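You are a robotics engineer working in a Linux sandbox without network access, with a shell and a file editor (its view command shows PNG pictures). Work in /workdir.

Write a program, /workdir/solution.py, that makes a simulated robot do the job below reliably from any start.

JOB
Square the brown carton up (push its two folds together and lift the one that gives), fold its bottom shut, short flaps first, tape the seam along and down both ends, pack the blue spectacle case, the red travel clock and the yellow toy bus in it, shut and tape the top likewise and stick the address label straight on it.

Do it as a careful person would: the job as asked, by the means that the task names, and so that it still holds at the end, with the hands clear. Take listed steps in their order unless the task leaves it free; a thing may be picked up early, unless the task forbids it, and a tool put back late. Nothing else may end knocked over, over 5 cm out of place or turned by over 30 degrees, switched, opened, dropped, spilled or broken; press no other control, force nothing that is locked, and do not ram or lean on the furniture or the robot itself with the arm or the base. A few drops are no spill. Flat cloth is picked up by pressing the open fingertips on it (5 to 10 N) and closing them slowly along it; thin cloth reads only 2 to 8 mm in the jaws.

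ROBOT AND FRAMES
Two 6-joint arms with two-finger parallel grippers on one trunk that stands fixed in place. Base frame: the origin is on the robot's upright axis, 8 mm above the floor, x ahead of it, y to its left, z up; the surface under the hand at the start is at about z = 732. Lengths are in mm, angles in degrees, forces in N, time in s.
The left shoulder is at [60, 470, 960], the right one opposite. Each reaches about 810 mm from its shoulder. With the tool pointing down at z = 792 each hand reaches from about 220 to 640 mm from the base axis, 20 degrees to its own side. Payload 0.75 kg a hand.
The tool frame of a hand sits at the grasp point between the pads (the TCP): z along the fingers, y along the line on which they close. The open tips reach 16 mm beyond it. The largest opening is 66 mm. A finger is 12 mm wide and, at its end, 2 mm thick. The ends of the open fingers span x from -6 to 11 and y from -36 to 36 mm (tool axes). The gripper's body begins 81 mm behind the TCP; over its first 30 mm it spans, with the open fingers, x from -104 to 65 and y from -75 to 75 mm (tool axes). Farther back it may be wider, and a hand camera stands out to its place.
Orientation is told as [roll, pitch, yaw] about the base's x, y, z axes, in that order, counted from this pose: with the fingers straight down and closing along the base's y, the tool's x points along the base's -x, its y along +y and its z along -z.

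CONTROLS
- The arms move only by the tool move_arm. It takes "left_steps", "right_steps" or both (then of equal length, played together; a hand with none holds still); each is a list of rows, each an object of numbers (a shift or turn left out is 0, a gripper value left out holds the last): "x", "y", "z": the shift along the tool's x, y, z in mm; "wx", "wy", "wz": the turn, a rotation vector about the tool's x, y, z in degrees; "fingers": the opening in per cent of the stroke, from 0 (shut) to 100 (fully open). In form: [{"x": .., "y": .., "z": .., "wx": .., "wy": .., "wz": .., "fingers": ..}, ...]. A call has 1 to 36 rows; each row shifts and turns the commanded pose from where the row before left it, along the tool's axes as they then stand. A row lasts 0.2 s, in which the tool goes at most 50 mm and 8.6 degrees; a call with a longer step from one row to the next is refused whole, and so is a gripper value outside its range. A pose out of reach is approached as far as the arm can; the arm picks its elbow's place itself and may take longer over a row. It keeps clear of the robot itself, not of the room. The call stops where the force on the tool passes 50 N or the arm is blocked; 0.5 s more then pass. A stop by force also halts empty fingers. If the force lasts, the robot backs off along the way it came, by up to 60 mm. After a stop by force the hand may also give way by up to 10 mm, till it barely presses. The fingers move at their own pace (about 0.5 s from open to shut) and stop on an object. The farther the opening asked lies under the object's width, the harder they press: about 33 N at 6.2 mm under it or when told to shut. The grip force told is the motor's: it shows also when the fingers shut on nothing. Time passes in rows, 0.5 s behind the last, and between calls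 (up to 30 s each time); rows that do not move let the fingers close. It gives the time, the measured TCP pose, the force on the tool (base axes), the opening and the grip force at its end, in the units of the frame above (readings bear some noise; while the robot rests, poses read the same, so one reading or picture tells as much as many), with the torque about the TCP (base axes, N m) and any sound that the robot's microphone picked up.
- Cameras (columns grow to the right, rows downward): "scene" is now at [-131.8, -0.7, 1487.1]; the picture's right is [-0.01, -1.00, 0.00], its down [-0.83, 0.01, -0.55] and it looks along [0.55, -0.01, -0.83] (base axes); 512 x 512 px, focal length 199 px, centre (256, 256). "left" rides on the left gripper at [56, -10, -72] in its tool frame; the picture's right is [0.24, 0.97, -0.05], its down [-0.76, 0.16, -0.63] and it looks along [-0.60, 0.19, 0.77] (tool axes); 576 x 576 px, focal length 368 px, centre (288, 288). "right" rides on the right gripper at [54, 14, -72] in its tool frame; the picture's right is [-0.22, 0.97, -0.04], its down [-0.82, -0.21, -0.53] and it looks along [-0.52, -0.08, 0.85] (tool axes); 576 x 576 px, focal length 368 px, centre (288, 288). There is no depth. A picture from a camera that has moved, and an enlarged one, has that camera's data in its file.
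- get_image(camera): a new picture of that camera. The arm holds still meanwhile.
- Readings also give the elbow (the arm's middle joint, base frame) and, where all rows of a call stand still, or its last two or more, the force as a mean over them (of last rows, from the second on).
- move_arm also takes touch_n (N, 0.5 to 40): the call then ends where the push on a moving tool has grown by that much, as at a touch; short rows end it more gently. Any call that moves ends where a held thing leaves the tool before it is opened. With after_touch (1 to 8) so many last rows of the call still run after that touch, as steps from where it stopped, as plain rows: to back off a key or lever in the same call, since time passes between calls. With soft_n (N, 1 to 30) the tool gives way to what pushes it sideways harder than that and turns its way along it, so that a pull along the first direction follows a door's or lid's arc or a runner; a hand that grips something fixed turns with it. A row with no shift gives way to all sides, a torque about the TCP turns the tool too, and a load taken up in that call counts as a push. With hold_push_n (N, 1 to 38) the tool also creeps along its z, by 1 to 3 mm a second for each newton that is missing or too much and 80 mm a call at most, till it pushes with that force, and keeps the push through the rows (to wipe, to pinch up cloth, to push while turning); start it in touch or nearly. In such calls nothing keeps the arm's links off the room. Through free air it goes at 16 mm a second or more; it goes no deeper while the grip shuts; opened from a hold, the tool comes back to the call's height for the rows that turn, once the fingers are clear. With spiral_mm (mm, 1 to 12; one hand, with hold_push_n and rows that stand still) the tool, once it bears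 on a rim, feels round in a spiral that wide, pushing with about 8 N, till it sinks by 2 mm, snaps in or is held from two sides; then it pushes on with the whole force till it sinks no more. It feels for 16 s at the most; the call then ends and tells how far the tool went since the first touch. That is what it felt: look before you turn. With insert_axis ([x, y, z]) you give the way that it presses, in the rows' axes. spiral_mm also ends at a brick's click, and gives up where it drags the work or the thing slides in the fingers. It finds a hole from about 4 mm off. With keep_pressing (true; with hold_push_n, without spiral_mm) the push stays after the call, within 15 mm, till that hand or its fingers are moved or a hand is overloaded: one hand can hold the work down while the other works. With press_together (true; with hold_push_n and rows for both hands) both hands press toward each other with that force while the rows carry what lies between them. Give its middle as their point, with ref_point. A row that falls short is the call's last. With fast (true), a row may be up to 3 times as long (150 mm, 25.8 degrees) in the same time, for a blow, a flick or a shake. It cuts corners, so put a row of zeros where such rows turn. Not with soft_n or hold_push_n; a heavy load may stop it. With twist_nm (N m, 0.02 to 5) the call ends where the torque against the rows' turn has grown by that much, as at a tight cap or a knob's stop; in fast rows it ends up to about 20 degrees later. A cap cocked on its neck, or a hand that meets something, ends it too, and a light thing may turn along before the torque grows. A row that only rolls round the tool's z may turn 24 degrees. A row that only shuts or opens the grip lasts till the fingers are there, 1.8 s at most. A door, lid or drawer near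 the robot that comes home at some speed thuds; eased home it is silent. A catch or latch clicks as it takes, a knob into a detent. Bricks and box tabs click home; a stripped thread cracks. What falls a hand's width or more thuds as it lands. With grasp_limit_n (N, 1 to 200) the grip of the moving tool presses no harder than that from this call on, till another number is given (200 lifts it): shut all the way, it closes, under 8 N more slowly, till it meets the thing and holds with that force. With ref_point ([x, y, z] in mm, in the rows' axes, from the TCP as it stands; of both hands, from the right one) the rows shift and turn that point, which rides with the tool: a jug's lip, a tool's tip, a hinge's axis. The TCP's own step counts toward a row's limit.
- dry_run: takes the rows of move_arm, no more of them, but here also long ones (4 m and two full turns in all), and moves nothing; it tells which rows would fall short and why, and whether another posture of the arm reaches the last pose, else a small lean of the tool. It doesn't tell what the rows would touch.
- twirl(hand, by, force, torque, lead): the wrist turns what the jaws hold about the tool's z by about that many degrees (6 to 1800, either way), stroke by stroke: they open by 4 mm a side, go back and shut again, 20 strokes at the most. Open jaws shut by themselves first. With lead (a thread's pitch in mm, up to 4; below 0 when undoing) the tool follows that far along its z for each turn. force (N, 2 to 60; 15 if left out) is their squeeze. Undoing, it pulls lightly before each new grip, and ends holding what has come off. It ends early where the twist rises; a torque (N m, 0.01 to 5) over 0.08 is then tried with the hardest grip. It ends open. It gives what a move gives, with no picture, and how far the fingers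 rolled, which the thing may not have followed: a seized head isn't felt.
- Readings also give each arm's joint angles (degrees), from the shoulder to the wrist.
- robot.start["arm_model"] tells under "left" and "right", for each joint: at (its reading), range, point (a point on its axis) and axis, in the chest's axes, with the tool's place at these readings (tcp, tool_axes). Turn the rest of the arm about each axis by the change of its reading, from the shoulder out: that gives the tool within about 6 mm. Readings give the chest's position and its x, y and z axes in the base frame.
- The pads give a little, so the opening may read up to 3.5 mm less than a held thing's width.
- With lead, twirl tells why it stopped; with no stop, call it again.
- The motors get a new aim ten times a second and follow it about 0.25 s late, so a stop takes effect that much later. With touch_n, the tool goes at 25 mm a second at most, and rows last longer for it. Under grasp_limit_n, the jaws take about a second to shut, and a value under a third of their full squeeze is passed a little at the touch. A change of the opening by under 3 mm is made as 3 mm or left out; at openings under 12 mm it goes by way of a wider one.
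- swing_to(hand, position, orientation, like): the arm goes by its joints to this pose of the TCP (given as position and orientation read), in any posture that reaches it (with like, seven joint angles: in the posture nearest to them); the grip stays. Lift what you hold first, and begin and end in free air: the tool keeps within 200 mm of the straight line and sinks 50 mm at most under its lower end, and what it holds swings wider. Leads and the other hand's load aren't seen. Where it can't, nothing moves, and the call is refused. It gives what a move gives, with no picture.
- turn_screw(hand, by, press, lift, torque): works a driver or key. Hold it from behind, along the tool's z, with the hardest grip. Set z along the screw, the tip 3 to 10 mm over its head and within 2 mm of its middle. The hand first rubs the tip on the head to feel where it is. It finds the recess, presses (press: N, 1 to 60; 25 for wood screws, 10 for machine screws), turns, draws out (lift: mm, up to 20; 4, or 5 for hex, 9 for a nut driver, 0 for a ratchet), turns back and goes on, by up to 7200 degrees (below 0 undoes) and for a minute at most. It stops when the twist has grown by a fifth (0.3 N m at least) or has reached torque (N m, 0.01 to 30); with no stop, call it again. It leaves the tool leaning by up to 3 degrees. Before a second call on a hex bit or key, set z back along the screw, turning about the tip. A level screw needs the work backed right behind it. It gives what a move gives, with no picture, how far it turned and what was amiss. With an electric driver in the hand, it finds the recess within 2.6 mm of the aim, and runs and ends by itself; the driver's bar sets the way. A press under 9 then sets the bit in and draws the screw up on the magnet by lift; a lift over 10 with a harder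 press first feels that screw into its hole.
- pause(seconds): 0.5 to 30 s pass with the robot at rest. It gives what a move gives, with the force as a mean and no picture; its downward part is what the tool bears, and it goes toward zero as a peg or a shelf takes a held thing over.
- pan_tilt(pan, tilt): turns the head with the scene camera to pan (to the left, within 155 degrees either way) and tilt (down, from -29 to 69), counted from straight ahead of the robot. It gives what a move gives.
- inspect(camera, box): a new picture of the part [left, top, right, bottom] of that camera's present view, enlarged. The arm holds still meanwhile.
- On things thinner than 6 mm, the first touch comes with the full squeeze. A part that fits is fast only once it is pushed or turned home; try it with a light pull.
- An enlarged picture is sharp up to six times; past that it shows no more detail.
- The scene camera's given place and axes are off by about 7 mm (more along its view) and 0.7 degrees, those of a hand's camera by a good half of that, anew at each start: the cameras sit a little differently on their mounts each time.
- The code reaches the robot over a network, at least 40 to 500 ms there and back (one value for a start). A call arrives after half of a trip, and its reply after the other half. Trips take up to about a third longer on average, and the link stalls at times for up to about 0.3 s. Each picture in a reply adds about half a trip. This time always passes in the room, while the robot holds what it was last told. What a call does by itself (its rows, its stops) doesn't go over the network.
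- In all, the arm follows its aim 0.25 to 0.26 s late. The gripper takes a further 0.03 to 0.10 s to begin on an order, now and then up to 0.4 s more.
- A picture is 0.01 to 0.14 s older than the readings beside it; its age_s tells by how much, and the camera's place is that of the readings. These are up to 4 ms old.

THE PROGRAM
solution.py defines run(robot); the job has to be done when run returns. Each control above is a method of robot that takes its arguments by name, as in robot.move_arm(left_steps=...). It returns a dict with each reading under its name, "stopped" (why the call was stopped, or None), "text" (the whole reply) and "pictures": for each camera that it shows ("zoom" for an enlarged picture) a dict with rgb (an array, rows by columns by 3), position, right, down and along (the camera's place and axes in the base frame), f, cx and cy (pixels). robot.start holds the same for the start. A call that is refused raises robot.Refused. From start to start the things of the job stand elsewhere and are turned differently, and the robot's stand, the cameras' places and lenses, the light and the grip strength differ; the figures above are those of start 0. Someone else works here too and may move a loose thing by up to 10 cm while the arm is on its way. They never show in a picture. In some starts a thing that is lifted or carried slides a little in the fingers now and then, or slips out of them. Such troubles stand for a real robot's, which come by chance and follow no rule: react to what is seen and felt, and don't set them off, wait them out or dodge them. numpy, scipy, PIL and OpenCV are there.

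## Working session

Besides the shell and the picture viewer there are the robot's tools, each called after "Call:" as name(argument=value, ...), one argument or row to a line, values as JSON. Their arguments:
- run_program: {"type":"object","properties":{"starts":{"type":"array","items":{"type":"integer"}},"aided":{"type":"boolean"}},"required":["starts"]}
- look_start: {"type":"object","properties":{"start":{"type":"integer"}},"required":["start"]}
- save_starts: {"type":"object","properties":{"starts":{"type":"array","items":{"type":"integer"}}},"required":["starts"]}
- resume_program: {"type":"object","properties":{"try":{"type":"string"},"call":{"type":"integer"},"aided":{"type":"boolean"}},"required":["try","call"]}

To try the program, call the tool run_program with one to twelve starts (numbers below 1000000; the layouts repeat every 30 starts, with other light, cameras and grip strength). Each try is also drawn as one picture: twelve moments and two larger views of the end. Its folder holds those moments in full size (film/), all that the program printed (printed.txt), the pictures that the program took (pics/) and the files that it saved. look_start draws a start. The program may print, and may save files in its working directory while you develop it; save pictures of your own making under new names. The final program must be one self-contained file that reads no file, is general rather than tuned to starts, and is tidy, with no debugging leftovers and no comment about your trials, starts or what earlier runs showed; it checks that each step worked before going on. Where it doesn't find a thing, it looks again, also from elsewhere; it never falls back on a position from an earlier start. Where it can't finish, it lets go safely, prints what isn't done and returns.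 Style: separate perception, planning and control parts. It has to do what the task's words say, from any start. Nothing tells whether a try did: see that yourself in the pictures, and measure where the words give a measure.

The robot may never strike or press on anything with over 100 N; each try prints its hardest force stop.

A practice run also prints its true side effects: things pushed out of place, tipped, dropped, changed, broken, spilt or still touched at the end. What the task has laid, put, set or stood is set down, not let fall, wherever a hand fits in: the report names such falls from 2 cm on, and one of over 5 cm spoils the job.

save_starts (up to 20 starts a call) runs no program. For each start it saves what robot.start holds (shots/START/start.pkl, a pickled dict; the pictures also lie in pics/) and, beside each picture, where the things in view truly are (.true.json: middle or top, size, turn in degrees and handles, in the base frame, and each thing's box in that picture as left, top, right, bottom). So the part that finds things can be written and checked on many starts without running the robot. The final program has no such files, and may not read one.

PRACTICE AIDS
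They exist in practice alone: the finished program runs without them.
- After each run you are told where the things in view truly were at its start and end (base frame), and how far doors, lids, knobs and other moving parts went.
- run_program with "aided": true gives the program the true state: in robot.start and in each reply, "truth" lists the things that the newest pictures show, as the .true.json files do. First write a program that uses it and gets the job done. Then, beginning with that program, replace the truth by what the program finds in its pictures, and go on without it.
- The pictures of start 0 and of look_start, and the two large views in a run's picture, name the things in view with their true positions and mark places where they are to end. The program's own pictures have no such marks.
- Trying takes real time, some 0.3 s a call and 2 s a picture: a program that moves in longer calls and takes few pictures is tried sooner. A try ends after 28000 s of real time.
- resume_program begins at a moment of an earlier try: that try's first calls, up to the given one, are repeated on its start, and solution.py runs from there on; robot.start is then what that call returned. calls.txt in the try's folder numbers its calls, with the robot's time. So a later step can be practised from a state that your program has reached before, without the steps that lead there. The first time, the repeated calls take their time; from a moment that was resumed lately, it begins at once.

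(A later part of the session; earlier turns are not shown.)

```bash
cd /workdir/dev; export OMP_NUM_THREADS=1; (timeout 1500 python3 sim.py : all > /workdir/tmp/sim_all.txt 2>&1 &) ; cd /workdir; python3 build.py final; head -c 1500 solution.py
```

```text
"""Make up a flat carton, tape its bottom, pack three things, tape its top and label it.

The file has five parts: geometry, the robot's model, perception, planning and control.
The steps of the job come last. Lengths are in mm, angles in degrees, forces in N.
"""
import contextlib
import copy
import functools
import itertools
import re
from collections import namedtuple

import cv2
import numpy as np
from scipy.optimize import least_squares
from scipy.spatial.transform import Rotation

# ======================================================================================
# Geometry
# ======================================================================================

EX, EY, UP = np.eye(3)


def cos(angle):
    return np.cos(np.radians(angle))


def sin(angle):
    return np.sin(np.radians(angle))


def vec(*values):
    return np.array(values, float)


def norm(v):
    return float(np.linalg.norm(v))


def unit(v):
    return np.asarray(v, float) / norm(v)


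def heading(v):
    return float(np.degrees(np.arctan2(v[1], v[0])))


def wrap(angle, period=360.0):
    return (angle + period / 2) % period - period / 2


def rot_x(angle):
    c, s = cos(angle), sin(angle)
    return np.array([[1, 0, 0], [0, c, -s], [0, s, c]])


def rot_y(angle):
    c, s = cos(angle), sin(angle)
    return np.array([[c, 0, s], [0, 1, 0], [-s, 0, c]])


def rot_z(angle):
    c, s = cos(angle), sin(angle)
    return np.array([[c, -s, 0], [s, c, 0], [0, 0, 1]])


def from_rotvec(v):
    return c
```

Call:
run_program(
  starts=[222,223,224,225,226,227,228,229,230,231,232,233],
)

```text
start 222: the program ran to its end; ended at 1335 s after 491 calls; force stops 0; side effects: none; picture: runs/149_start222/film.png
truly, at the start (base frame, mm): brown carton middle [365.0, -114.0, 743.0], turned -84.0 degrees; blue spectacle case middle [412.0, 321.0, 761.0], turned 117.0 degrees; brown carton inside top [320.0, -119.0, 815.0], turned -84.0 degrees; red travel clock middle [386.0, 110.0, 754.0], turned 55.0 degrees; yellow toy bus middle [562.0, 364.0, 762.0], turned -8.0 degrees; address label middle [594.0, 112.0, 817.0], turned -130.0 degrees; brown carton left bottom flap middle [279.0, -88.0, 750.0], turned to 0.0 degrees (shut 90.0, open 0.0); brown carton left wall middle [361.0, -79.0, 750.0], turned to 2.0 degrees (shut 90.0, open 0.0); brown carton front bottom flap middle [279.0, -124.0, 743.0], turned to 0.0 degrees (shut 90.0, open 0.0); brown carton back wall middle [380.0, -253.0, 752.0], turned to 178.0 degrees (shut 90.0, open 0.0); brown carton back bottom flap middle [295.0, -263.0, 752.0], turned to 0.0 degrees (shut 90.0, open 0.0); brown carton left top flap middle [443.0, -70.0, 750.0], turned to 0.0 degrees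 (shut 90.0, open 0.0); brown carton front top flap middle [450.0, -104.0, 743.0], turned to 0.0 degrees (shut 90.0, open 0.0); brown carton back top flap middle [466.0, -243.0, 752.0], turned to 0.0 degrees (shut 90.0, open 0.0); label feeder middle [614.0, 96.0, 779.0], turned -130.0 degrees; red tape gun middle [479.0, -459.0, 770.0], turned 8.0 degrees
truly, at the end (base frame, mm): brown carton middle [431.0, -26.0, 794.0], turned -38.0 degrees; blue spectacle case middle [422.0, -85.0, 768.0], turned 143.0 degrees; red travel clock middle [401.0, -101.0, 801.0], turned 140.0 degrees; yellow toy bus middle [370.0, -123.0, 767.0], turned -34.0 degrees; address label middle [401.0, -67.0, 846.0], turned -128.0 degrees; red tape gun middle [492.0, -457.0, 770.0], turned 11.0 degrees
truly, parts that move: brown carton left bottom flap turns from 90 (shut) to 0 (open) degrees: 0 at the start, 0 to 160.8 on the way, 89.7 at the end; brown carton left wall turns from 90 (shut) to 0 (open) degrees: 2 at the start, 2 to 135 on the way, 88.1 at the end; brown carton front bottom flap turns from 90 (shut) to 0 (open) degrees: 0 at the start, 0 to 90.3 on the way, 90 at the end; brown carton back wall turns from 90 (shut) to 0 (open) degrees: 178 at the start, 45 to 178 on the way, 91.9 at the end; brown carton back bottom flap turns from 90 (shut) to 0 (open) degrees: 0 at the start, -23.3 to 90.4 on the way, 90 at the end; brown carton left top flap turns from 90 (shut) to 0 (open) degrees: 0 at the start, 0 to 165.3 on the way, 90.2 at the end; brown carton front top flap turns from 90 (shut) to 0 (open) degrees: 0 at the start, -76.8 to 90.4 on the way, 90.3 at the end; brown carton back top flap turns from 90 (shut) to 0 (open) degrees: 0 at the start, -67.9 to 90.3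 on the way, 90.2 at the end
Once more, since a short flap did not go in.
The parcel is packed, taped and labelled.

start 223: the program ran to its end; ended at 1488 s after 504 calls; force stops 1, the hardest at 53 N; side effects: none; picture: runs/149_start223/film.png
truly, at the start (base frame, mm): brown carton middle [376.0, -240.0, 739.0], turned -104.0 degrees; blue spectacle case middle [331.0, 192.0, 756.0], turned 91.0 degrees; brown carton inside top [332.0, -229.0, 810.0], turned -104.0 degrees; red travel clock middle [484.0, 195.0, 751.0], turned 91.0 degrees; yellow toy bus middle [365.0, 4.0, 757.0], turned 13.0 degrees; address label middle [488.0, 54.0, 812.0], turned -88.0 degrees; label feeder middle [514.0, 55.0, 774.0], turned -88.0 degrees; brown carton left bottom flap middle [304.0, -186.0, 745.0], turned to 0.0 degrees (shut 90.0, open 0.0); brown carton front bottom flap middle [292.0, -219.0, 739.0], turned to 0.0 degrees (shut 90.0, open 0.0); brown carton left wall middle [384.0, -206.0, 745.0], turned to 2.0 degrees (shut 90.0, open 0.0); brown carton left top flap middle [464.0, -227.0, 745.0], turned to 0.0 degrees (shut 90.0, open 0.0); brown carton back bottom flap middle [257.0, -354.0, 747.0], turned to 0.0 degrees (shut 90.0, open 0.0); brown carton front top flap middle [459.0, -262.0, 739.0], turned to 0.0 degrees (shut 90.0, open 0.0); brown carton back wall middle [341.0, -376.0, 747.0], turned to 178.0 degrees (shut 90.0, open 0.0); brown carton back top flap middle [425.0, -397.0, 747.0], turned to 0.0 degrees (shut 90.0, open 0.0)
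truly, at the end (base frame, mm): brown carton middle [425.0, -61.0, 789.0], turned -46.0 degrees; blue spectacle case middle [416.0, -118.0, 763.0], turned 135.0 degrees; brown carton inside top [374.0, -111.0, 745.0], turned -46.0 degrees; red travel clock middle [385.0, -132.0, 796.0], turned 45.0 degrees; yellow toy bus middle [361.0, -148.0, 762.0], turned 134.0 degrees; address label middle [390.0, -99.0, 842.0], turned -137.0 degrees; red tape gun middle [463.0, -613.0, 766.0], turned 18.0 degrees
truly, parts that move: brown carton left bottom flap turns from 90 (shut) to 0 (open) degrees: 0 at the start, 0 to 161.4 on the way, 89.7 at the end; brown carton front bottom flap turns from 90 (shut) to 0 (open) degrees: 0 at the start, 0 to 90.4 on the way, 90 at the end; brown carton left wall turns from 90 (shut) to 0 (open) degrees: 2 at the start, 2 to 135 on the way, 88.3 at the end; brown carton left top flap turns from 90 (shut) to 0 (open) degrees: 0 at the start, 0 to 166.3 on the way, 90.5 at the end; brown carton back bottom flap turns from 90 (shut) to 0 (open) degrees: 0 at the start, -16.3 to 90.4 on the way, 90 at the end; brown carton front top flap turns from 90 (shut) to 0 (open) degrees: 0 at the start, -74.6 to 90.4 on the way, 90.3 at the end; brown carton back wall turns from 90 (shut) to 0 (open) degrees: 178 at the start, 45 to 178 on the way, 91.7 at the end; brown carton back top flap turns from 90 (shut) to 0 (open) degrees: 0 at the start, -70.4 to 90.3 on the way, 90.2 at the end
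The parcel is packed, taped and labelled.

start 224: the program ran to its end; ended at 1249 s after 466 calls; force stops 0; side effects: none; picture: runs/149_start224/film.png
truly, at the start (base frame, mm): brown carton middle [376.0, -65.0, 737.0], turned -77.0 degrees; blue spectacle case middle [428.0, 314.0, 752.0], turned 45.0 degrees; brown carton inside top [333.0, -75.0, 809.0], turned -77.0 degrees; red travel clock middle [516.0, 237.0, 749.0], turned -53.0 degrees; yellow toy bus middle [358.0, 113.0, 755.0], turned -154.0 degrees; address label middle [542.0, 90.0, 810.0], turned -83.0 degrees; brown carton left wall middle [369.0, -31.0, 743.0], turned to 2.0 degrees (shut 90.0, open 0.0); brown carton left bottom flap middle [288.0, -49.0, 743.0], turned to 0.0 degrees (shut 90.0, open 0.0); brown carton front bottom flap middle [292.0, -84.0, 737.0], turned to 0.0 degrees (shut 90.0, open 0.0); brown carton back wall middle [407.0, -202.0, 746.0], turned to 178.0 degrees (shut 90.0, open 0.0); brown carton back bottom flap middle [323.0, -221.0, 746.0], turned to 0.0 degrees (shut 90.0, open 0.0); brown carton left top flap middle [449.0, -13.0, 743.0], turned to 0.0 degrees (shut 90.0, open 0.0); brown carton front top flap middle [461.0, -46.0, 737.0], turned to 0.0 degrees (shut 90.0, open 0.0); brown carton back top flap middle [491.0, -183.0, 746.0], turned to 0.0 degrees (shut 90.0, open 0.0); label feeder middle [568.0, 93.0, 773.0], turned -83.0 degrees
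truly, at the end (base frame, mm): brown carton middle [451.0, -35.0, 788.0], turned -46.0 degrees; blue spectacle case middle [435.0, -83.0, 759.0], turned -46.0 degrees; red travel clock middle [406.0, -99.0, 792.0], turned -47.0 degrees; yellow toy bus middle [376.0, -110.0, 760.0], turned -45.0 degrees; address label middle [412.0, -72.0, 840.0], turned -137.0 degrees
truly, parts that move: brown carton left wall turns from 90 (shut) to 0 (open) degrees: 2 at the start, 2 to 135 on the way, 88.6 at the end; brown carton left bottom flap turns from 90 (shut) to 0 (open) degrees: 0 at the start, 0 to 161.7 on the way, 89.7 at the end; brown carton front bottom flap turns from 90 (shut) to 0 (open) degrees: 0 at the start, 0 to 90.4 on the way, 90 at the end; brown carton back wall turns from 90 (shut) to 0 (open) degrees: 178 at the start, 45 to 178 on the way, 91.4 at the end; brown carton back bottom flap turns from 90 (shut) to 0 (open) degrees: 0 at the start, -16.6 to 90.4 on the way, 90 at the end; brown carton left top flap turns from 90 (shut) to 0 (open) degrees: 0 at the start, 0 to 166 on the way, 89.9 at the end; brown carton front top flap turns from 90 (shut) to 0 (open) degrees: 0 at the start, -76.4 to 90.4 on the way, 90.3 at the end; brown carton back top flap turns from 90 (shut) to 0 (open) degrees: 0 at the start, -73.1 to 90.3 on the way, 90.2 at the end
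The parcel is packed, taped and labelled.

start 225: the program ran to its end; ended at 1922 s after 699 calls; force stops 0; side effects: none; picture: runs/149_start225/film.png
truly, at the start (base frame, mm): blue spectacle case middle [322.0, -76.0, 764.0], turned -120.0 degrees; brown carton inside top [233.0, -404.0, 820.0], turned -111.0 degrees; red travel clock middle [584.0, 41.0, 761.0], turned -32.0 degrees; yellow toy bus middle [463.0, -9.0, 766.0], turned 85.0 degrees; address label middle [534.0, -173.0, 822.0], turned -110.0 degrees; brown carton left wall middle [287.0, -387.0, 755.0], turned to 2.0 degrees (shut 90.0, open 0.0); brown carton left bottom flap middle [210.0, -358.0, 755.0], turned to 0.0 degrees (shut 90.0, open 0.0); brown carton left top flap middle [364.0, -416.0, 755.0], turned to 0.0 degrees (shut 90.0, open 0.0); brown carton front bottom flap middle [194.0, -389.0, 748.0], turned to 0.0 degrees (shut 90.0, open 0.0); brown carton front top flap middle [356.0, -451.0, 748.0], turned to 0.0 degrees (shut 90.0, open 0.0); label feeder middle [559.0, -182.0, 784.0], turned -110.0 degrees; brown carton back wall middle [225.0, -551.0, 757.0], turned to 178.0 degrees (shut 90.0, open 0.0); brown carton back bottom flap middle [145.0, -520.0, 757.0], turned to 0.0 degrees (shut 90.0, open 0.0); brown carton back top flap middle [306.0, -581.0, 757.0], turned to 0.0 degrees (shut 90.0, open 0.0); red tape gun middle [280.0, -753.0, 776.0], turned -47.0 degrees
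truly, at the end (base frame, mm): brown carton middle [369.0, -101.0, 799.0], turned -43.0 degrees; red travel clock middle [334.0, -172.0, 803.0], turned -43.0 degrees; yellow toy bus middle [303.0, -178.0, 770.0], turned 140.0 degrees; address label middle [336.0, -140.0, 852.0], turned -133.0 degrees; red tape gun middle [279.0, -753.0, 776.0], turned -47.0 degrees; brown carton right top flap middle [373.0, -205.0, 846.0], turned to 89.9 degrees (shut 90.0, open 0.0); brown carton back top flap middle [300.0, -184.0, 850.0], turned to 90.1 degrees (shut 90.0, open 0.0)
truly, parts that move: brown carton left wall turns from 90 (shut) to 0 (open) degrees: 2 at the start, 2 to 135 on the way, 87.3 at the end; brown carton left bottom flap turns from 90 (shut) to 0 (open) degrees: 0 at the start, 0 to 162 on the way, 89.7 at the end; brown carton left top flap turns from 90 (shut) to 0 (open) degrees: 0 at the start, 0 to 172 on the way, 94.3 at the end; brown carton front bottom flap turns from 90 (shut) to 0 (open) degrees: 0 at the start, 0 to 90.4 on the way, 90 at the end; brown carton front top flap turns from 90 (shut) to 0 (open) degrees: 0 at the start, -76.2 to 90.5 on the way, 90.2 at the end; brown carton back wall turns from 90 (shut) to 0 (open) degrees: 178 at the start, 45 to 178 on the way, 92.7 at the end; brown carton back bottom flap turns from 90 (shut) to 0 (open) degrees: 0 at the start, -17.4 to 90.4 on the way, 90 at the end; brown carton back top flap turns from 90 (shut) to 0 (open) degrees: 0 at the start, -67.1 to 90.3 on the way, 90.1 at the end
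Once more, since the tape gun had to be laid ready.
Once more, since the tape gun was not at its place.
Once more, since the toy bus had to be laid ready.
Once more, since the tape gun had to be laid ready.
Once more, since the tape gun was not at its place.
The parcel is packed, taped and labelled.

start 226: the program ran to its end; ended at 1589 s after 555 calls; force stops 0; side effects: none; picture: runs/149_start226/film.png
truly, at the start (base frame, mm): brown carton middle [495.0, -108.0, 737.0], turned -108.0 degrees; blue spectacle case middle [420.0, 277.0, 755.0], turned 136.0 degrees; brown carton inside top [452.0, -94.0, 809.0], turned -108.0 degrees; red travel clock middle [675.0, 154.0, 748.0], turned -87.0 degrees; yellow toy bus middle [395.0, 106.0, 757.0], turned 22.0 degrees; address label middle [541.0, 84.0, 811.0], turned -94.0 degrees; label feeder middle [567.0, 82.0, 773.0], turned -94.0 degrees; brown carton back bottom flap middle [368.0, -213.0, 746.0], turned to 0.0 degrees (shut 90.0, open 0.0); brown carton left bottom flap middle [428.0, -48.0, 744.0], turned to 0.0 degrees (shut 90.0, open 0.0); brown carton front bottom flap middle [413.0, -80.0, 737.0], turned to 0.0 degrees (shut 90.0, open 0.0); brown carton back wall middle [450.0, -240.0, 746.0], turned to 178.0 degrees (shut 90.0, open 0.0); brown carton left wall middle [506.0, -74.0, 744.0], turned to 2.0 degrees (shut 90.0, open 0.0); brown carton back top flap middle [532.0, -268.0, 746.0], turned to 0.0 degrees (shut 90.0, open 0.0); brown carton front top flap middle [577.0, -135.0, 737.0], turned to 0.0 degrees (shut 90.0, open 0.0); brown carton left top flap middle [584.0, -101.0, 744.0], turned to 0.0 degrees (shut 90.0, open 0.0)
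truly, at the end (base frame, mm): brown carton middle [440.0, -40.0, 788.0], turned -44.0 degrees; blue spectacle case middle [429.0, -90.0, 762.0], turned -42.0 degrees; red travel clock middle [395.0, -109.0, 796.0], turned -135.0 degrees; yellow toy bus middle [373.0, -127.0, 762.0], turned 135.0 degrees; address label middle [403.0, -81.0, 841.0], turned -134.0 degrees; red tape gun middle [486.0, -532.0, 765.0], turned 1.0 degrees
truly, parts that move: brown carton back bottom flap turns from 90 (shut) to 0 (open) degrees: 0 at the start, -15.5 to 90.5 on the way, 90 at the end; brown carton left bottom flap turns from 90 (shut) to 0 (open) degrees: 0 at the start, 0 to 162.5 on the way, 89.7 at the end; brown carton front bottom flap turns from 90 (shut) to 0 (open) degrees: 0 at the start, -1.7 to 90.5 on the way, 90 at the end; brown carton back wall turns from 90 (shut) to 0 (open) degrees: 178 at the start, 45 to 178 on the way, 91.7 at the end; brown carton left wall turns from 90 (shut) to 0 (open) degrees: 2 at the start, 2 to 135 on the way, 88.3 at the end; brown carton back top flap turns from 90 (shut) to 0 (open) degrees: 0 at the start, -68.2 to 90.3 on the way, 90.2 at the end; brown carton front top flap turns from 90 (shut) to 0 (open) degrees: 0 at the start, -78.3 to 90.3 on the way, 90.3 at the end; brown carton left top flap turns from 90 (shut) to 0 (open) degrees: 0 at the start, 0 to 172 on the way, 92 at the end
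Once more, since the travel clock had to be pulled nearer.
The parcel is packed, taped and labelled.

start 227: the program ran to its end; ended at 1517 s after 557 calls; force stops 0; side effects: none; picture: runs/149_start227/film.png
truly, at the start (base frame, mm): brown carton middle [393.0, -90.0, 751.0], turned -99.0 degrees; blue spectacle case middle [341.0, 110.0, 768.0], turned -87.0 degrees; brown carton inside top [349.0, -83.0, 823.0], turned -99.0 degrees; red travel clock middle [490.0, 281.0, 763.0], turned -161.0 degrees; yellow toy bus middle [320.0, 336.0, 768.0], turned -118.0 degrees; address label middle [551.0, 56.0, 824.0], turned -58.0 degrees; brown carton left bottom flap middle [316.0, -43.0, 757.0], turned to 0.0 degrees (shut 90.0, open 0.0); brown carton left wall middle [398.0, -55.0, 757.0], turned to 2.0 degrees (shut 90.0, open 0.0); brown carton front bottom flap middle [307.0, -77.0, 751.0], turned to 0.0 degrees (shut 90.0, open 0.0); brown carton left top flap middle [479.0, -67.0, 757.0], turned to 0.0 degrees (shut 90.0, open 0.0); brown carton front top flap middle [478.0, -102.0, 751.0], turned to 0.0 degrees (shut 90.0, open 0.0); brown carton back bottom flap middle [287.0, -215.0, 760.0], turned to 0.0 degrees (shut 90.0, open 0.0); brown carton back wall middle [372.0, -228.0, 760.0], turned to 178.0 degrees (shut 90.0, open 0.0); label feeder middle [573.0, 69.0, 787.0], turned -58.0 degrees; brown carton back top flap middle [457.0, -241.0, 760.0], turned to 0.0 degrees (shut 90.0, open 0.0)
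truly, at the end (base frame, mm): brown carton middle [320.0, -43.0, 802.0], turned -90.0 degrees; blue spectacle case middle [270.0, -72.0, 775.0], turned -92.0 degrees; red travel clock middle [240.0, -63.0, 807.0], turned 85.0 degrees; yellow toy bus middle [210.0, -62.0, 773.0], turned -93.0 degrees; address label middle [551.0, 56.0, 824.0], turned -58.0 degrees; red tape gun middle [427.0, -481.0, 778.0], turned 41.0 degrees
truly, parts that move: brown carton left bottom flap turns from 90 (shut) to 0 (open) degrees: 0 at the start, 0 to 166.3 on the way, 89.7 at the end; brown carton left wall turns from 90 (shut) to 0 (open) degrees: 2 at the start, 2 to 135 on the way, 87.4 at the end; brown carton front bottom flap turns from 90 (shut) to 0 (open) degrees: 0 at the start, 0 to 90.3 on the way, 89.8 at the end; brown carton left top flap turns from 90 (shut) to 0 (open) degrees: 0 at the start, 0 to 166.8 on the way, 97.8 at the end; brown carton front top flap turns from 90 (shut) to 0 (open) degrees: 0 at the start, -79.4 to 90.4 on the way, 52.9 at the end; brown carton back bottom flap turns from 90 (shut) to 0 (open) degrees: 0 at the start, -14.6 to 90.4 on the way, 89.8 at the end; brown carton back wall turns from 90 (shut) to 0 (open) degrees: 178 at the start, 45 to 178 on the way, 92.6 at the end; brown carton back top flap turns from 90 (shut) to 0 (open) degrees: 0 at the start, -68 to 87.2 on the way, 42.4 at the end
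Once more, since the long flaps jam.
Once more, since the long flaps jam.
Once more, since a thing is not where it was.
Once more, since a thing is not where it was.
Once more, since a thing is not where it was.
Once more, since a thing is not where it was.
Once more, since a thing is not where it was.
Once more, since a thing is not where it was.
Once more, since a thing is not where it was.
Once more, since a thing is not where it was.
Once more, since a thing is not where it was.
Once more, since a thing is not where it was.
Once more, since a thing is not where it was.
Stopped, since a thing is not where it was. Not done: taping the top; sticking the address label on.

start 228: the program ran to its end; ended at 1483 s after 554 calls; force stops 0; side effects: none; picture: runs/149_start228/film.png
truly, at the start (base frame, mm): blue spectacle case middle [391.0, 228.0, 761.0], turned 56.0 degrees; brown carton inside top [351.0, -225.0, 817.0], turned -96.0 degrees; red travel clock middle [580.0, 145.0, 757.0], turned -39.0 degrees; yellow toy bus middle [367.0, 90.0, 763.0], turned 152.0 degrees; address label middle [501.0, -50.0, 819.0], turned -60.0 degrees; brown carton left wall middle [399.0, -195.0, 752.0], turned to 2.0 degrees (shut 90.0, open 0.0); brown carton back wall middle [381.0, -369.0, 754.0], turned to 178.0 degrees (shut 90.0, open 0.0); brown carton front top flap middle [481.0, -239.0, 745.0], turned to 0.0 degrees (shut 90.0, open 0.0); brown carton left top flap middle [481.0, -203.0, 752.0], turned to 0.0 degrees (shut 90.0, open 0.0); brown carton back top flap middle [467.0, -378.0, 754.0], turned to 0.0 degrees (shut 90.0, open 0.0); brown carton front bottom flap middle [310.0, -221.0, 745.0], turned to 0.0 degrees (shut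 90.0, open 0.0); brown carton left bottom flap middle [317.0, -186.0, 752.0], turned to 0.0 degrees (shut 90.0, open 0.0); brown carton back bottom flap middle [295.0, -360.0, 754.0], turned to 0.0 degrees (shut 90.0, open 0.0); parcel leaflet middle [700.0, -357.0, 876.0], turned -105.0 degrees; label feeder middle [523.0, -37.0, 781.0], turned -60.0 degrees; red tape gun middle [355.0, -598.0, 773.0], turned -30.0 degrees
truly, at the end (base frame, mm): brown carton middle [459.0, -183.0, 796.0], turned -42.0 degrees; blue spectacle case middle [445.0, -239.0, 768.0], turned -40.0 degrees; red travel clock middle [422.0, -259.0, 801.0], turned -43.0 degrees; yellow toy bus middle [404.0, -282.0, 768.0], turned 140.0 degrees; address label middle [424.0, -219.0, 849.0], turned -131.0 degrees; red tape gun middle [359.0, -607.0, 773.0], turned -42.0 degrees; brown carton back top flap middle [393.0, -268.0, 847.0], turned to 90.0 degrees (shut 90.0, open 0.0); brown carton back wall middle [369.0, -294.0, 796.0], turned to 92.8 degrees (shut 90.0, open 0.0); brown carton right top flap middle [466.0, -287.0, 843.0], turned to 89.8 degrees (shut 90.0, open 0.0)
truly, parts that move: brown carton left wall turns from 90 (shut) to 0 (open) degrees: 2 at the start, 2 to 135 on the way, 87.2 at the end; brown carton back wall turns from 90 (shut) to 0 (open) degrees: 178 at the start, 45 to 178 on the way, 92.8 at the end; brown carton front top flap turns from 90 (shut) to 0 (open) degrees: 0 at the start, -84 to 90.3 on the way, 90.1 at the end; brown carton left top flap turns from 90 (shut) to 0 (open) degrees: 0 at the start, 0 to 165.9 on the way, 89.8 at the end; brown carton back top flap turns from 90 (shut) to 0 (open) degrees: 0 at the start, -70 to 90.3 on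 the way, 90 at the end; brown carton front bottom flap turns from 90 (shut) to 0 (open) degrees: 0 at the start, -1.3 to 90.3 on the way, 90 at the end; brown carton left bottom flap turns from 90 (shut) to 0 (open) degrees: 0 at the start, 0 to 162.7 on the way, 89.7 at the end; brown carton back bottom flap turns from 90 (shut) to 0 (open) degrees: 0 at the start, -13 to 90.4 on the way, 90 at the end
Once more, since the tape gun had to be laid ready.
Once more, since the tape gun was not at its place.
Once more, since the tape gun was not at its place.
The parcel is packed, taped and labelled.

start 229: the program ran to its end; ended at 1452 s after 486 calls; force stops 0; side effects: none; picture: runs/149_start229/film.png
truly, at the start (base frame, mm): brown carton middle [449.0, -111.0, 748.0], turned -78.0 degrees; blue spectacle case middle [367.0, 166.0, 765.0], turned 22.0 degrees; brown carton inside top [406.0, -120.0, 820.0], turned -78.0 degrees; red travel clock middle [464.0, 278.0, 760.0], turned 83.0 degrees; yellow toy bus middle [402.0, 73.0, 768.0], turned -54.0 degrees; address label middle [536.0, 114.0, 822.0], turned -85.0 degrees; brown carton left bottom flap middle [361.0, -94.0, 755.0], turned to 0.0 degrees (shut 90.0, open 0.0); brown carton front bottom flap middle [365.0, -129.0, 748.0], turned to 0.0 degrees (shut 90.0, open 0.0); brown carton left wall middle [442.0, -77.0, 755.0], turned to 2.0 degrees (shut 90.0, open 0.0); brown carton back bottom flap middle [395.0, -266.0, 757.0], turned to 0.0 degrees (shut 90.0, open 0.0); label feeder middle [562.0, 117.0, 784.0], turned -85.0 degrees; brown carton back wall middle [479.0, -248.0, 757.0], turned to 178.0 degrees (shut 90.0, open 0.0); brown carton left top flap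 middle [522.0, -59.0, 755.0], turned to 0.0 degrees (shut 90.0, open 0.0); brown carton front top flap middle [533.0, -92.0, 748.0], turned to 0.0 degrees (shut 90.0, open 0.0); brown carton back top flap middle [564.0, -229.0, 757.0], turned to 0.0 degrees (shut 90.0, open 0.0)
truly, at the end (base frame, mm): brown carton middle [444.0, -49.0, 799.0], turned -49.0 degrees; blue spectacle case middle [429.0, -105.0, 772.0], turned -50.0 degrees; brown carton inside top [389.0, -96.0, 754.0], turned -49.0 degrees; red travel clock middle [390.0, -108.0, 806.0], turned -49.0 degrees; yellow toy bus middle [362.0, -122.0, 772.0], turned -49.0 degrees; address label middle [403.0, -82.0, 852.0], turned -139.0 degrees; red tape gun middle [511.0, -486.0, 776.0], turned 30.0 degrees
truly, parts that move: brown carton left bottom flap turns from 90 (shut) to 0 (open) degrees: 0 at the start, 0 to 160.7 on the way, 89.7 at the end; brown carton front bottom flap turns from 90 (shut) to 0 (open) degrees: 0 at the start, 0 to 90.3 on the way, 90 at the end; brown carton left wall turns from 90 (shut) to 0 (open) degrees: 2 at the start, 2 to 135 on the way, 89.7 at the end; brown carton back bottom flap turns from 90 (shut) to 0 (open) degrees: 0 at the start, -14.1 to 90.4 on the way, 90 at the end; brown carton back wall turns from 90 (shut) to 0 (open) degrees: 178 at the start, 45 to 178 on the way, 90.3 at the end; brown carton left top flap turns from 90 (shut) to 0 (open) degrees: 0 at the start, 0 to 171.6 on the way, 95.3 at the end; brown carton front top flap turns from 90 (shut) to 0 (open) degrees: 0 at the start, -72.4 to 90.4 on the way, 90.2 at the end; brown carton back top flap turns from 90 (shut) to 0 (open) degrees: 0 at the start, -69.2 to 90 on the way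, 90 at the end
The parcel is packed, taped and labelled.

start 230: the program ran to its end; ended at 1477 s after 529 calls; force stops 0; side effects: none; picture: runs/149_start230/film.png
truly, at the start (base frame, mm): brown carton middle [463.0, -174.0, 749.0], turned -72.0 degrees; blue spectacle case middle [442.0, 22.0, 764.0], turned -80.0 degrees; brown carton inside top [421.0, -189.0, 821.0], turned -72.0 degrees; red travel clock middle [424.0, 174.0, 759.0], turned -30.0 degrees; yellow toy bus middle [630.0, 321.0, 766.0], turned -26.0 degrees; address label middle [596.0, 77.0, 822.0], turned -83.0 degrees; brown carton left bottom flap middle [374.0, -167.0, 755.0], turned to 0.0 degrees (shut 90.0, open 0.0); brown carton front bottom flap middle [381.0, -201.0, 749.0], turned to 0.0 degrees (shut 90.0, open 0.0); brown carton left wall middle [452.0, -141.0, 755.0], turned to 2.0 degrees (shut 90.0, open 0.0); brown carton back bottom flap middle [425.0, -334.0, 757.0], turned to 0.0 degrees (shut 90.0, open 0.0); brown carton back wall middle [507.0, -307.0, 757.0], turned to 178.0 degrees (shut 90.0, open 0.0); brown carton left top flap middle [530.0, -115.0, 755.0], turned to 0.0 degrees (shut 90.0, open 0.0); brown carton front top flap middle [545.0, -147.0, 749.0], turned to 0.0 degrees (shut 90.0, open 0.0); brown carton back top flap middle [589.0, -280.0, 757.0], turned to 0.0 degrees (shut 90.0, open 0.0); label feeder middle [621.0, 81.0, 784.0], turned -83.0 degrees
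truly, at the end (base frame, mm): brown carton middle [475.0, -34.0, 799.0], turned -46.0 degrees; blue spectacle case middle [462.0, -90.0, 772.0], turned -45.0 degrees; red travel clock middle [435.0, -104.0, 803.0], turned -136.0 degrees; yellow toy bus middle [413.0, -126.0, 771.0], turned -44.0 degrees; address label middle [438.0, -72.0, 852.0], turned -135.0 degrees
truly, parts that move: brown carton left bottom flap turns from 90 (shut) to 0 (open) degrees: 0 at the start, 0 to 163.3 on the way, 89.7 at the end; brown carton front bottom flap turns from 90 (shut) to 0 (open) degrees: 0 at the start, 0 to 90.4 on the way, 90 at the end; brown carton left wall turns from 90 (shut) to 0 (open) degrees: 2 at the start, 2 to 135 on the way, 87.4 at the end; brown carton back bottom flap turns from 90 (shut) to 0 (open) degrees: 0 at the start, -16.5 to 90.4 on the way, 90 at the end; brown carton back wall turns from 90 (shut) to 0 (open) degrees: 178 at the start, 45 to 178 on the way, 92.6 at the end; brown carton left top flap turns from 90 (shut) to 0 (open) degrees: 0 at the start, 0 to 165.8 on the way, 90.5 at the end; brown carton front top flap turns from 90 (shut) to 0 (open) degrees: 0 at the start, -79 to 90.4 on the way, 90.1 at the end; brown carton back top flap turns from 90 (shut) to 0 (open) degrees: 0 at the start, -63.9 to 90.3 on the way, 89.9 at the end
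Once more, since the right hand has missed or lost what it was to hold.
Once more, since the tape gun had to be turned over.
Once more, since the tape gun had to be turned over.
Once more, since the tape gun had to be turned over.
Once more, since the tape gun was not at its place.
The parcel is packed, taped and labelled.

start 231: the program ran to its end; ended at 717 s after 346 calls; force stops 0; side effects: none; picture: runs/149_start231/film.png
truly, at the start (base frame, mm): blue spectacle case middle [334.0, 213.0, 767.0], turned 177.0 degrees; brown carton inside top [311.0, -204.0, 821.0], turned -102.0 degrees; red travel clock middle [407.0, 109.0, 762.0], turned 96.0 degrees; yellow toy bus middle [313.0, -32.0, 770.0], turned -117.0 degrees; address label middle [508.0, -73.0, 823.0], turned -108.0 degrees; brown carton back top flap middle [409.0, -369.0, 759.0], turned to 0.0 degrees (shut 90.0, open 0.0); parcel leaflet middle [586.0, -498.0, 881.0], turned -103.0 degrees; brown carton back wall middle [325.0, -350.0, 759.0], turned to 178.0 degrees (shut 90.0, open 0.0); brown carton front top flap middle [439.0, -232.0, 750.0], turned to 0.0 degrees (shut 90.0, open 0.0); label feeder middle [533.0, -81.0, 785.0], turned -108.0 degrees; brown carton left top flap middle [443.0, -197.0, 756.0], turned to 0.0 degrees (shut 90.0, open 0.0); brown carton back bottom flap middle [241.0, -332.0, 759.0], turned to 0.0 degrees (shut 90.0, open 0.0); brown carton left wall middle [362.0, -179.0, 756.0], turned to 2.0 degrees (shut 90.0, open 0.0); brown carton left bottom flap middle [282.0, -162.0, 756.0], turned to 0.0 degrees (shut 90.0, open 0.0); red tape gun middle [268.0, -591.0, 777.0], turned 12.0 degrees; brown carton front bottom flap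 middle [270.0, -195.0, 750.0], turned to 0.0 degrees (shut 90.0, open 0.0)
truly, at the end (base frame, mm): brown carton middle [389.0, -216.0, 750.0], turned -101.0 degrees; blue spectacle case middle [334.0, 213.0, 767.0], turned 177.0 degrees; brown carton inside top [345.0, -207.0, 822.0], turned -101.0 degrees; red travel clock middle [407.0, 109.0, 762.0], turned 96.0 degrees; yellow toy bus middle [454.0, 230.0, 770.0], turned -92.0 degrees; address label middle [510.0, -71.0, 823.0], turned -108.0 degrees; red tape gun middle [268.0, -591.0, 777.0], turned 12.0 degrees; brown carton back bottom flap middle [277.0, -336.0, 758.0], turned to 0.5 degrees (shut 90.0, open 0.0); brown carton back wall middle [361.0, -353.0, 759.0], turned to 178.0 degrees (shut 90.0, open 0.0); parcel leaflet middle [586.0, -498.0, 881.0], turned -103.0 degrees; brown carton back top flap middle [446.0, -370.0, 758.0], turned to 0.3 degrees (shut 90.0, open 0.0)
truly, parts that move: brown carton back top flap turns from 90 (shut) to 0 (open) degrees: 0 at the start, 0 to 0.3 on the way, 0.3 at the end; brown carton back wall turns from 90 (shut) to 0 (open) degrees: 178 at the start, 178 to 178 on the way, 178 at the end; brown carton front top flap turns from 90 (shut) to 0 (open) degrees: 0 at the start, 0 to 0.4 on the way, -0 at the end; brown carton left top flap turns from 90 (shut) to 0 (open) degrees: 0 at the start, 0 to 0 on the way, 0 at the end; brown carton back bottom flap turns from 90 (shut) to 0 (open) degrees: 0 at the start, 0 to 0.5 on the way, 0.5 at the end; brown carton left wall turns from 90 (shut) to 0 (open) degrees: 2 at the start, 2 to 2 on the way, 2 at the end; brown carton left bottom flap turns from 90 (shut) to 0 (open) degrees: 0 at the start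, -0.1 to 0 on the way, 0 at the end; brown carton front bottom flap turns from 90 (shut) to 0 (open) degrees: 0 at the start, 0 to 0.1 on the way, 0.1 at the end
Stopped, since there is no room for the hands. Not done: squaring the carton up; standing it up; folding its bottom shut; taping the bottom; turning it over; spreading its top flaps; packing the spectacle case, the toy bus and the travel clock; folding the top shut; taping the top; sticking the address label on.

start 232: the program ran to its end; ended at 1174 s after 461 calls; force stops 0; side effects: none; picture: runs/149_start232/film.png
truly, at the start (base frame, mm): brown carton middle [442.0, -37.0, 741.0], turned -98.0 degrees; blue spectacle case middle [206.0, 353.0, 757.0], turned 89.0 degrees; brown carton inside top [398.0, -31.0, 813.0], turned -98.0 degrees; red travel clock middle [299.0, 363.0, 752.0], turned 169.0 degrees; yellow toy bus middle [257.0, 120.0, 760.0], turned 8.0 degrees; address label middle [486.0, 161.0, 815.0], turned -65.0 degrees; red tape gun middle [445.0, -460.0, 768.0], turned 57.0 degrees; label feeder middle [510.0, 172.0, 777.0], turned -65.0 degrees; brown carton right wall middle [418.0, -210.0, 744.0], turned to 2.0 degrees (shut 90.0, open 0.0); brown carton right top flap middle [500.0, -222.0, 744.0], turned to -0.0 degrees (shut 90.0, open 0.0); brown carton back wall middle [423.0, -175.0, 750.0], turned to 178.0 degrees (shut 90.0, open 0.0); brown carton left bottom flap middle [366.0, 9.0, 747.0], turned to 0.0 degrees (shut 90.0, open 0.0); brown carton back top flap middle [508.0, -187.0, 750.0], turned to 0.0 degrees (shut 90.0, open 0.0); brown carton back bottom flap middle [337.0, -163.0, 750.0], turned to 0.0 degrees (shut 90.0,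 open 0.0); brown carton left wall middle [447.0, -2.0, 747.0], turned to 2.0 degrees (shut 90.0, open 0.0); brown carton front bottom flap middle [357.0, -25.0, 741.0], turned to 0.0 degrees (shut 90.0, open 0.0)
truly, at the end (base frame, mm): brown carton middle [417.0, 0.0, 792.0], turned -48.0 degrees; blue spectacle case middle [206.0, 353.0, 757.0], turned 89.0 degrees; brown carton inside top [364.0, -48.0, 747.0], turned -48.0 degrees; red travel clock middle [299.0, 363.0, 752.0], turned 169.0 degrees; yellow toy bus middle [257.0, 120.0, 760.0], turned 8.0 degrees; address label middle [486.0, 161.0, 815.0], turned -65.0 degrees; red tape gun middle [448.0, -453.0, 768.0], turned 57.0 degrees; brown carton left top flap middle [295.0, 29.0, 874.0], turned to 0.6 degrees (shut 90.0, open 0.0)
truly, parts that move: brown carton right wall turns from 90 (shut) to 0 (open) degrees: 2 at the start, 2 to 135 on the way, 87.2 at the end; brown carton right top flap turns from 90 (shut) to 0 (open) degrees: -0 at the start, -0 to 0.1 on the way, 0.1 at the end; brown carton back wall turns from 90 (shut) to 0 (open) degrees: 178 at the start, 45 to 178 on the way, 92.8 at the end; brown carton left bottom flap turns from 90 (shut) to 0 (open) degrees: 0 at the start, 0 to 165.3 on the way, 95.7 at the end; brown carton back top flap turns from 90 (shut) to 0 (open) degrees: 0 at the start, -69.7 to 4.7 on the way, -33.4 at the end; brown carton back bottom flap turns from 90 (shut) to 0 (open) degrees: 0 at the start, -15.5 to 90.6 on the way, 90.3 at the end; brown carton left wall turns from 90 (shut) to 0 (open) degrees: 2 at the start, 2 to 135 on the way, 87.2 at the end; brown carton front bottom flap turns from 90 (shut) to 0 (open) degrees: 0 at the start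, 0 to 90.6 on the way, 90.4 at the end
Once more, since a short flap did not go in.
Once more, since a short flap did not go in.
Stopped, since the spectacle case is out of reach. Not done: packing the spectacle case, the toy bus and the travel clock; folding the top shut; taping the top; sticking the address label on.

start 233: the program ran to its end; ended at 1905 s after 756 calls; force stops 0; side effects: none; picture: runs/149_start233/film.png
truly, at the start (base frame, mm): blue spectacle case middle [397.0, 141.0, 762.0], turned 157.0 degrees; brown carton inside top [426.0, -117.0, 818.0], turned -124.0 degrees; red travel clock middle [514.0, 229.0, 757.0], turned -85.0 degrees; yellow toy bus middle [326.0, -53.0, 764.0], turned 30.0 degrees; address label middle [549.0, 64.0, 819.0], turned -79.0 degrees; brown carton back bottom flap middle [312.0, -209.0, 755.0], turned to 0.0 degrees (shut 90.0, open 0.0); brown carton back wall middle [383.0, -257.0, 755.0], turned to 178.0 degrees (shut 90.0, open 0.0); brown carton front bottom flap middle [391.0, -93.0, 746.0], turned to 0.0 degrees (shut 90.0, open 0.0); brown carton left bottom flap middle [414.0, -66.0, 752.0], turned to 0.0 degrees (shut 90.0, open 0.0); brown carton left wall middle [482.0, -113.0, 752.0], turned to 2.0 degrees (shut 90.0, open 0.0); brown carton back top flap middle [454.0, -306.0, 755.0], turned to 0.0 degrees (shut 90.0, open 0.0); brown carton front top flap middle [534.0, -191.0, 746.0], turned to 0.0 degrees (shut 90.0, open 0.0); brown carton left top flap middle [550.0, -160.0, 752.0], turned to 0.0 degrees (shut 90.0, open 0.0); label feeder middle [575.0, 69.0, 782.0], turned -79.0 degrees; parcel leaflet middle [709.0, -425.0, 877.0], turned -85.0 degrees
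truly, at the end (base frame, mm): brown carton middle [442.0, -42.0, 797.0], turned -46.0 degrees; blue spectacle case middle [430.0, -99.0, 769.0], turned 134.0 degrees; red travel clock middle [395.0, -108.0, 800.0], turned -138.0 degrees; yellow toy bus middle [370.0, -121.0, 768.0], turned 135.0 degrees; address label middle [403.0, -78.0, 850.0], turned -136.0 degrees; red tape gun middle [382.0, -598.0, 773.0], turned -43.0 degrees
truly, parts that move: brown carton back bottom flap turns from 90 (shut) to 0 (open) degrees: 0 at the start, -17.4 to 90.6 on the way, 90 at the end; brown carton back wall turns from 90 (shut) to 0 (open) degrees: 178 at the start, 45 to 178 on the way, 92.7 at the end; brown carton front bottom flap turns from 90 (shut) to 0 (open) degrees: 0 at the start, -6.2 to 90.6 on the way, 90 at the end; brown carton left bottom flap turns from 90 (shut) to 0 (open) degrees: 0 at the start, 0 to 165.5 on the way, 89.7 at the end; brown carton left wall turns from 90 (shut) to 0 (open) degrees: 2 at the start, 2 to 135 on the way, 87.3 at the end; brown carton back top flap turns from 90 (shut) to 0 (open) degrees: 0 at the start, -69 to 90.3 on the way, 90.1 at the end; brown carton front top flap turns from 90 (shut) to 0 (open) degrees: 0 at the start, -74.7 to 90.3 on the way, 89.8 at the end; brown carton left top flap turns from 90 (shut) to 0 (open) degrees: 0 at the start, 0 to 167.6 on the way, 89.9 at the end
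Once more, since a short flap did not go in.
Once more, since a short flap did not go in.
Once more, since a short flap did not go in.
Once more, since a short flap did not go in.
Once more, since the tape gun droops too far.
Once more, since the tape gun was not at its place.
The parcel is packed, taped and labelled.
```

```bash
cd /workdir; cat tmp/sim_all.txt; ls runs/149_start227 | head; ls runs/149_start227/pics | tail -70 | grep png | tr '\n' ' '; tail -5 runs/149_start227/calls.txt | cut -c1-300; cp -r src tmp/src_run149
```

```text
0 11s sim1000 [395, -90, -44]   
1 21s sim1140 [350, -150, -44]   
2 14s sim1082 [410, -130, -44]   
3 20s sim1122 [365, -170, -44]   
4 26s sim1122 [395, -90, -44]   
5 29s sim1095 [350, -150, -39]   
6 18s sim987 [425, -90, -44]   
7 25s sim998 [395, -90, -44]   
8 22s sim1004 [425, -90, -44]   
9 178s sim1183 [335, -230, -44]   
10 20s sim1054 [395, -90, -44]   
11 43s sim1153 [350, -110, -49]   
12 53s sim1020 [395, -90, -44]   
13 60s sim1068 [395, -90, -44]   
14 87s sim1029 [395, -90, -44]   
15 319s sim1230 [320, -150, -44]   
16 143s sim1164 [395, -90, -44]   
17 74s sim1112 [395, -130, -44]   
18 216s sim1219 [415, -230, -44]   
19 114s sim1070 [395, -90, -44]   
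20 116s sim1073 [425, -90, -44]   
21 94s sim1170 [350, -130, -49]   
22 63s sim1129 [395, -90, -44]   HIT left plate pack>pack_item>put_aside>pull_nearer>drag>advance
23 61s sim1139 [395, -90, -44]   
24 69s sim1117 [425, -90, -44]   
25 58s sim1037 [395, -90, -44]   
26 126s sim1141 [365, -110, -39]   HIT left feeder square_up>make_room>slide_flat_carton>feel_table
27 70s sim1047 [395, -90, -44]   
28 23s sim1041 [395, -90, -44]   
29 44s sim1099 [395, -90, -44]   
calls.txt
film
film.png
pics
printed.txt
solution.py
544_zoom.png 546_zoom.png 549_zoom.png 550_zoom.png 552_zoom.png 555_zoom.png 556_zoom.png 558_zoom.png 562_zoom.png 563_zoom.png 565_zoom.png 568_zoom.png 569_zoom.png 571_zoom.png 574_zoom.png 575_zoom.png 577_zoom.png 580_zoom.png 581_zoom.png 583_zoom.png 587_zoom.png 588_zoom.png 590_zoom.png 593_zoom.png 594_zoom.png 596_zoom.png 599_zoom.png 600_zoom.png 602_zoom.png 605_zoom.png 606_zoom.png 608_zoom.png 612_zoom.png 613_zoom.png 615_zoom.png 553 1505.8 s swing_to
554 1506.0 s inspect
555 1507.9 s inspect
556 1516.5 s move_arm
557 1516.7 s inspect
```

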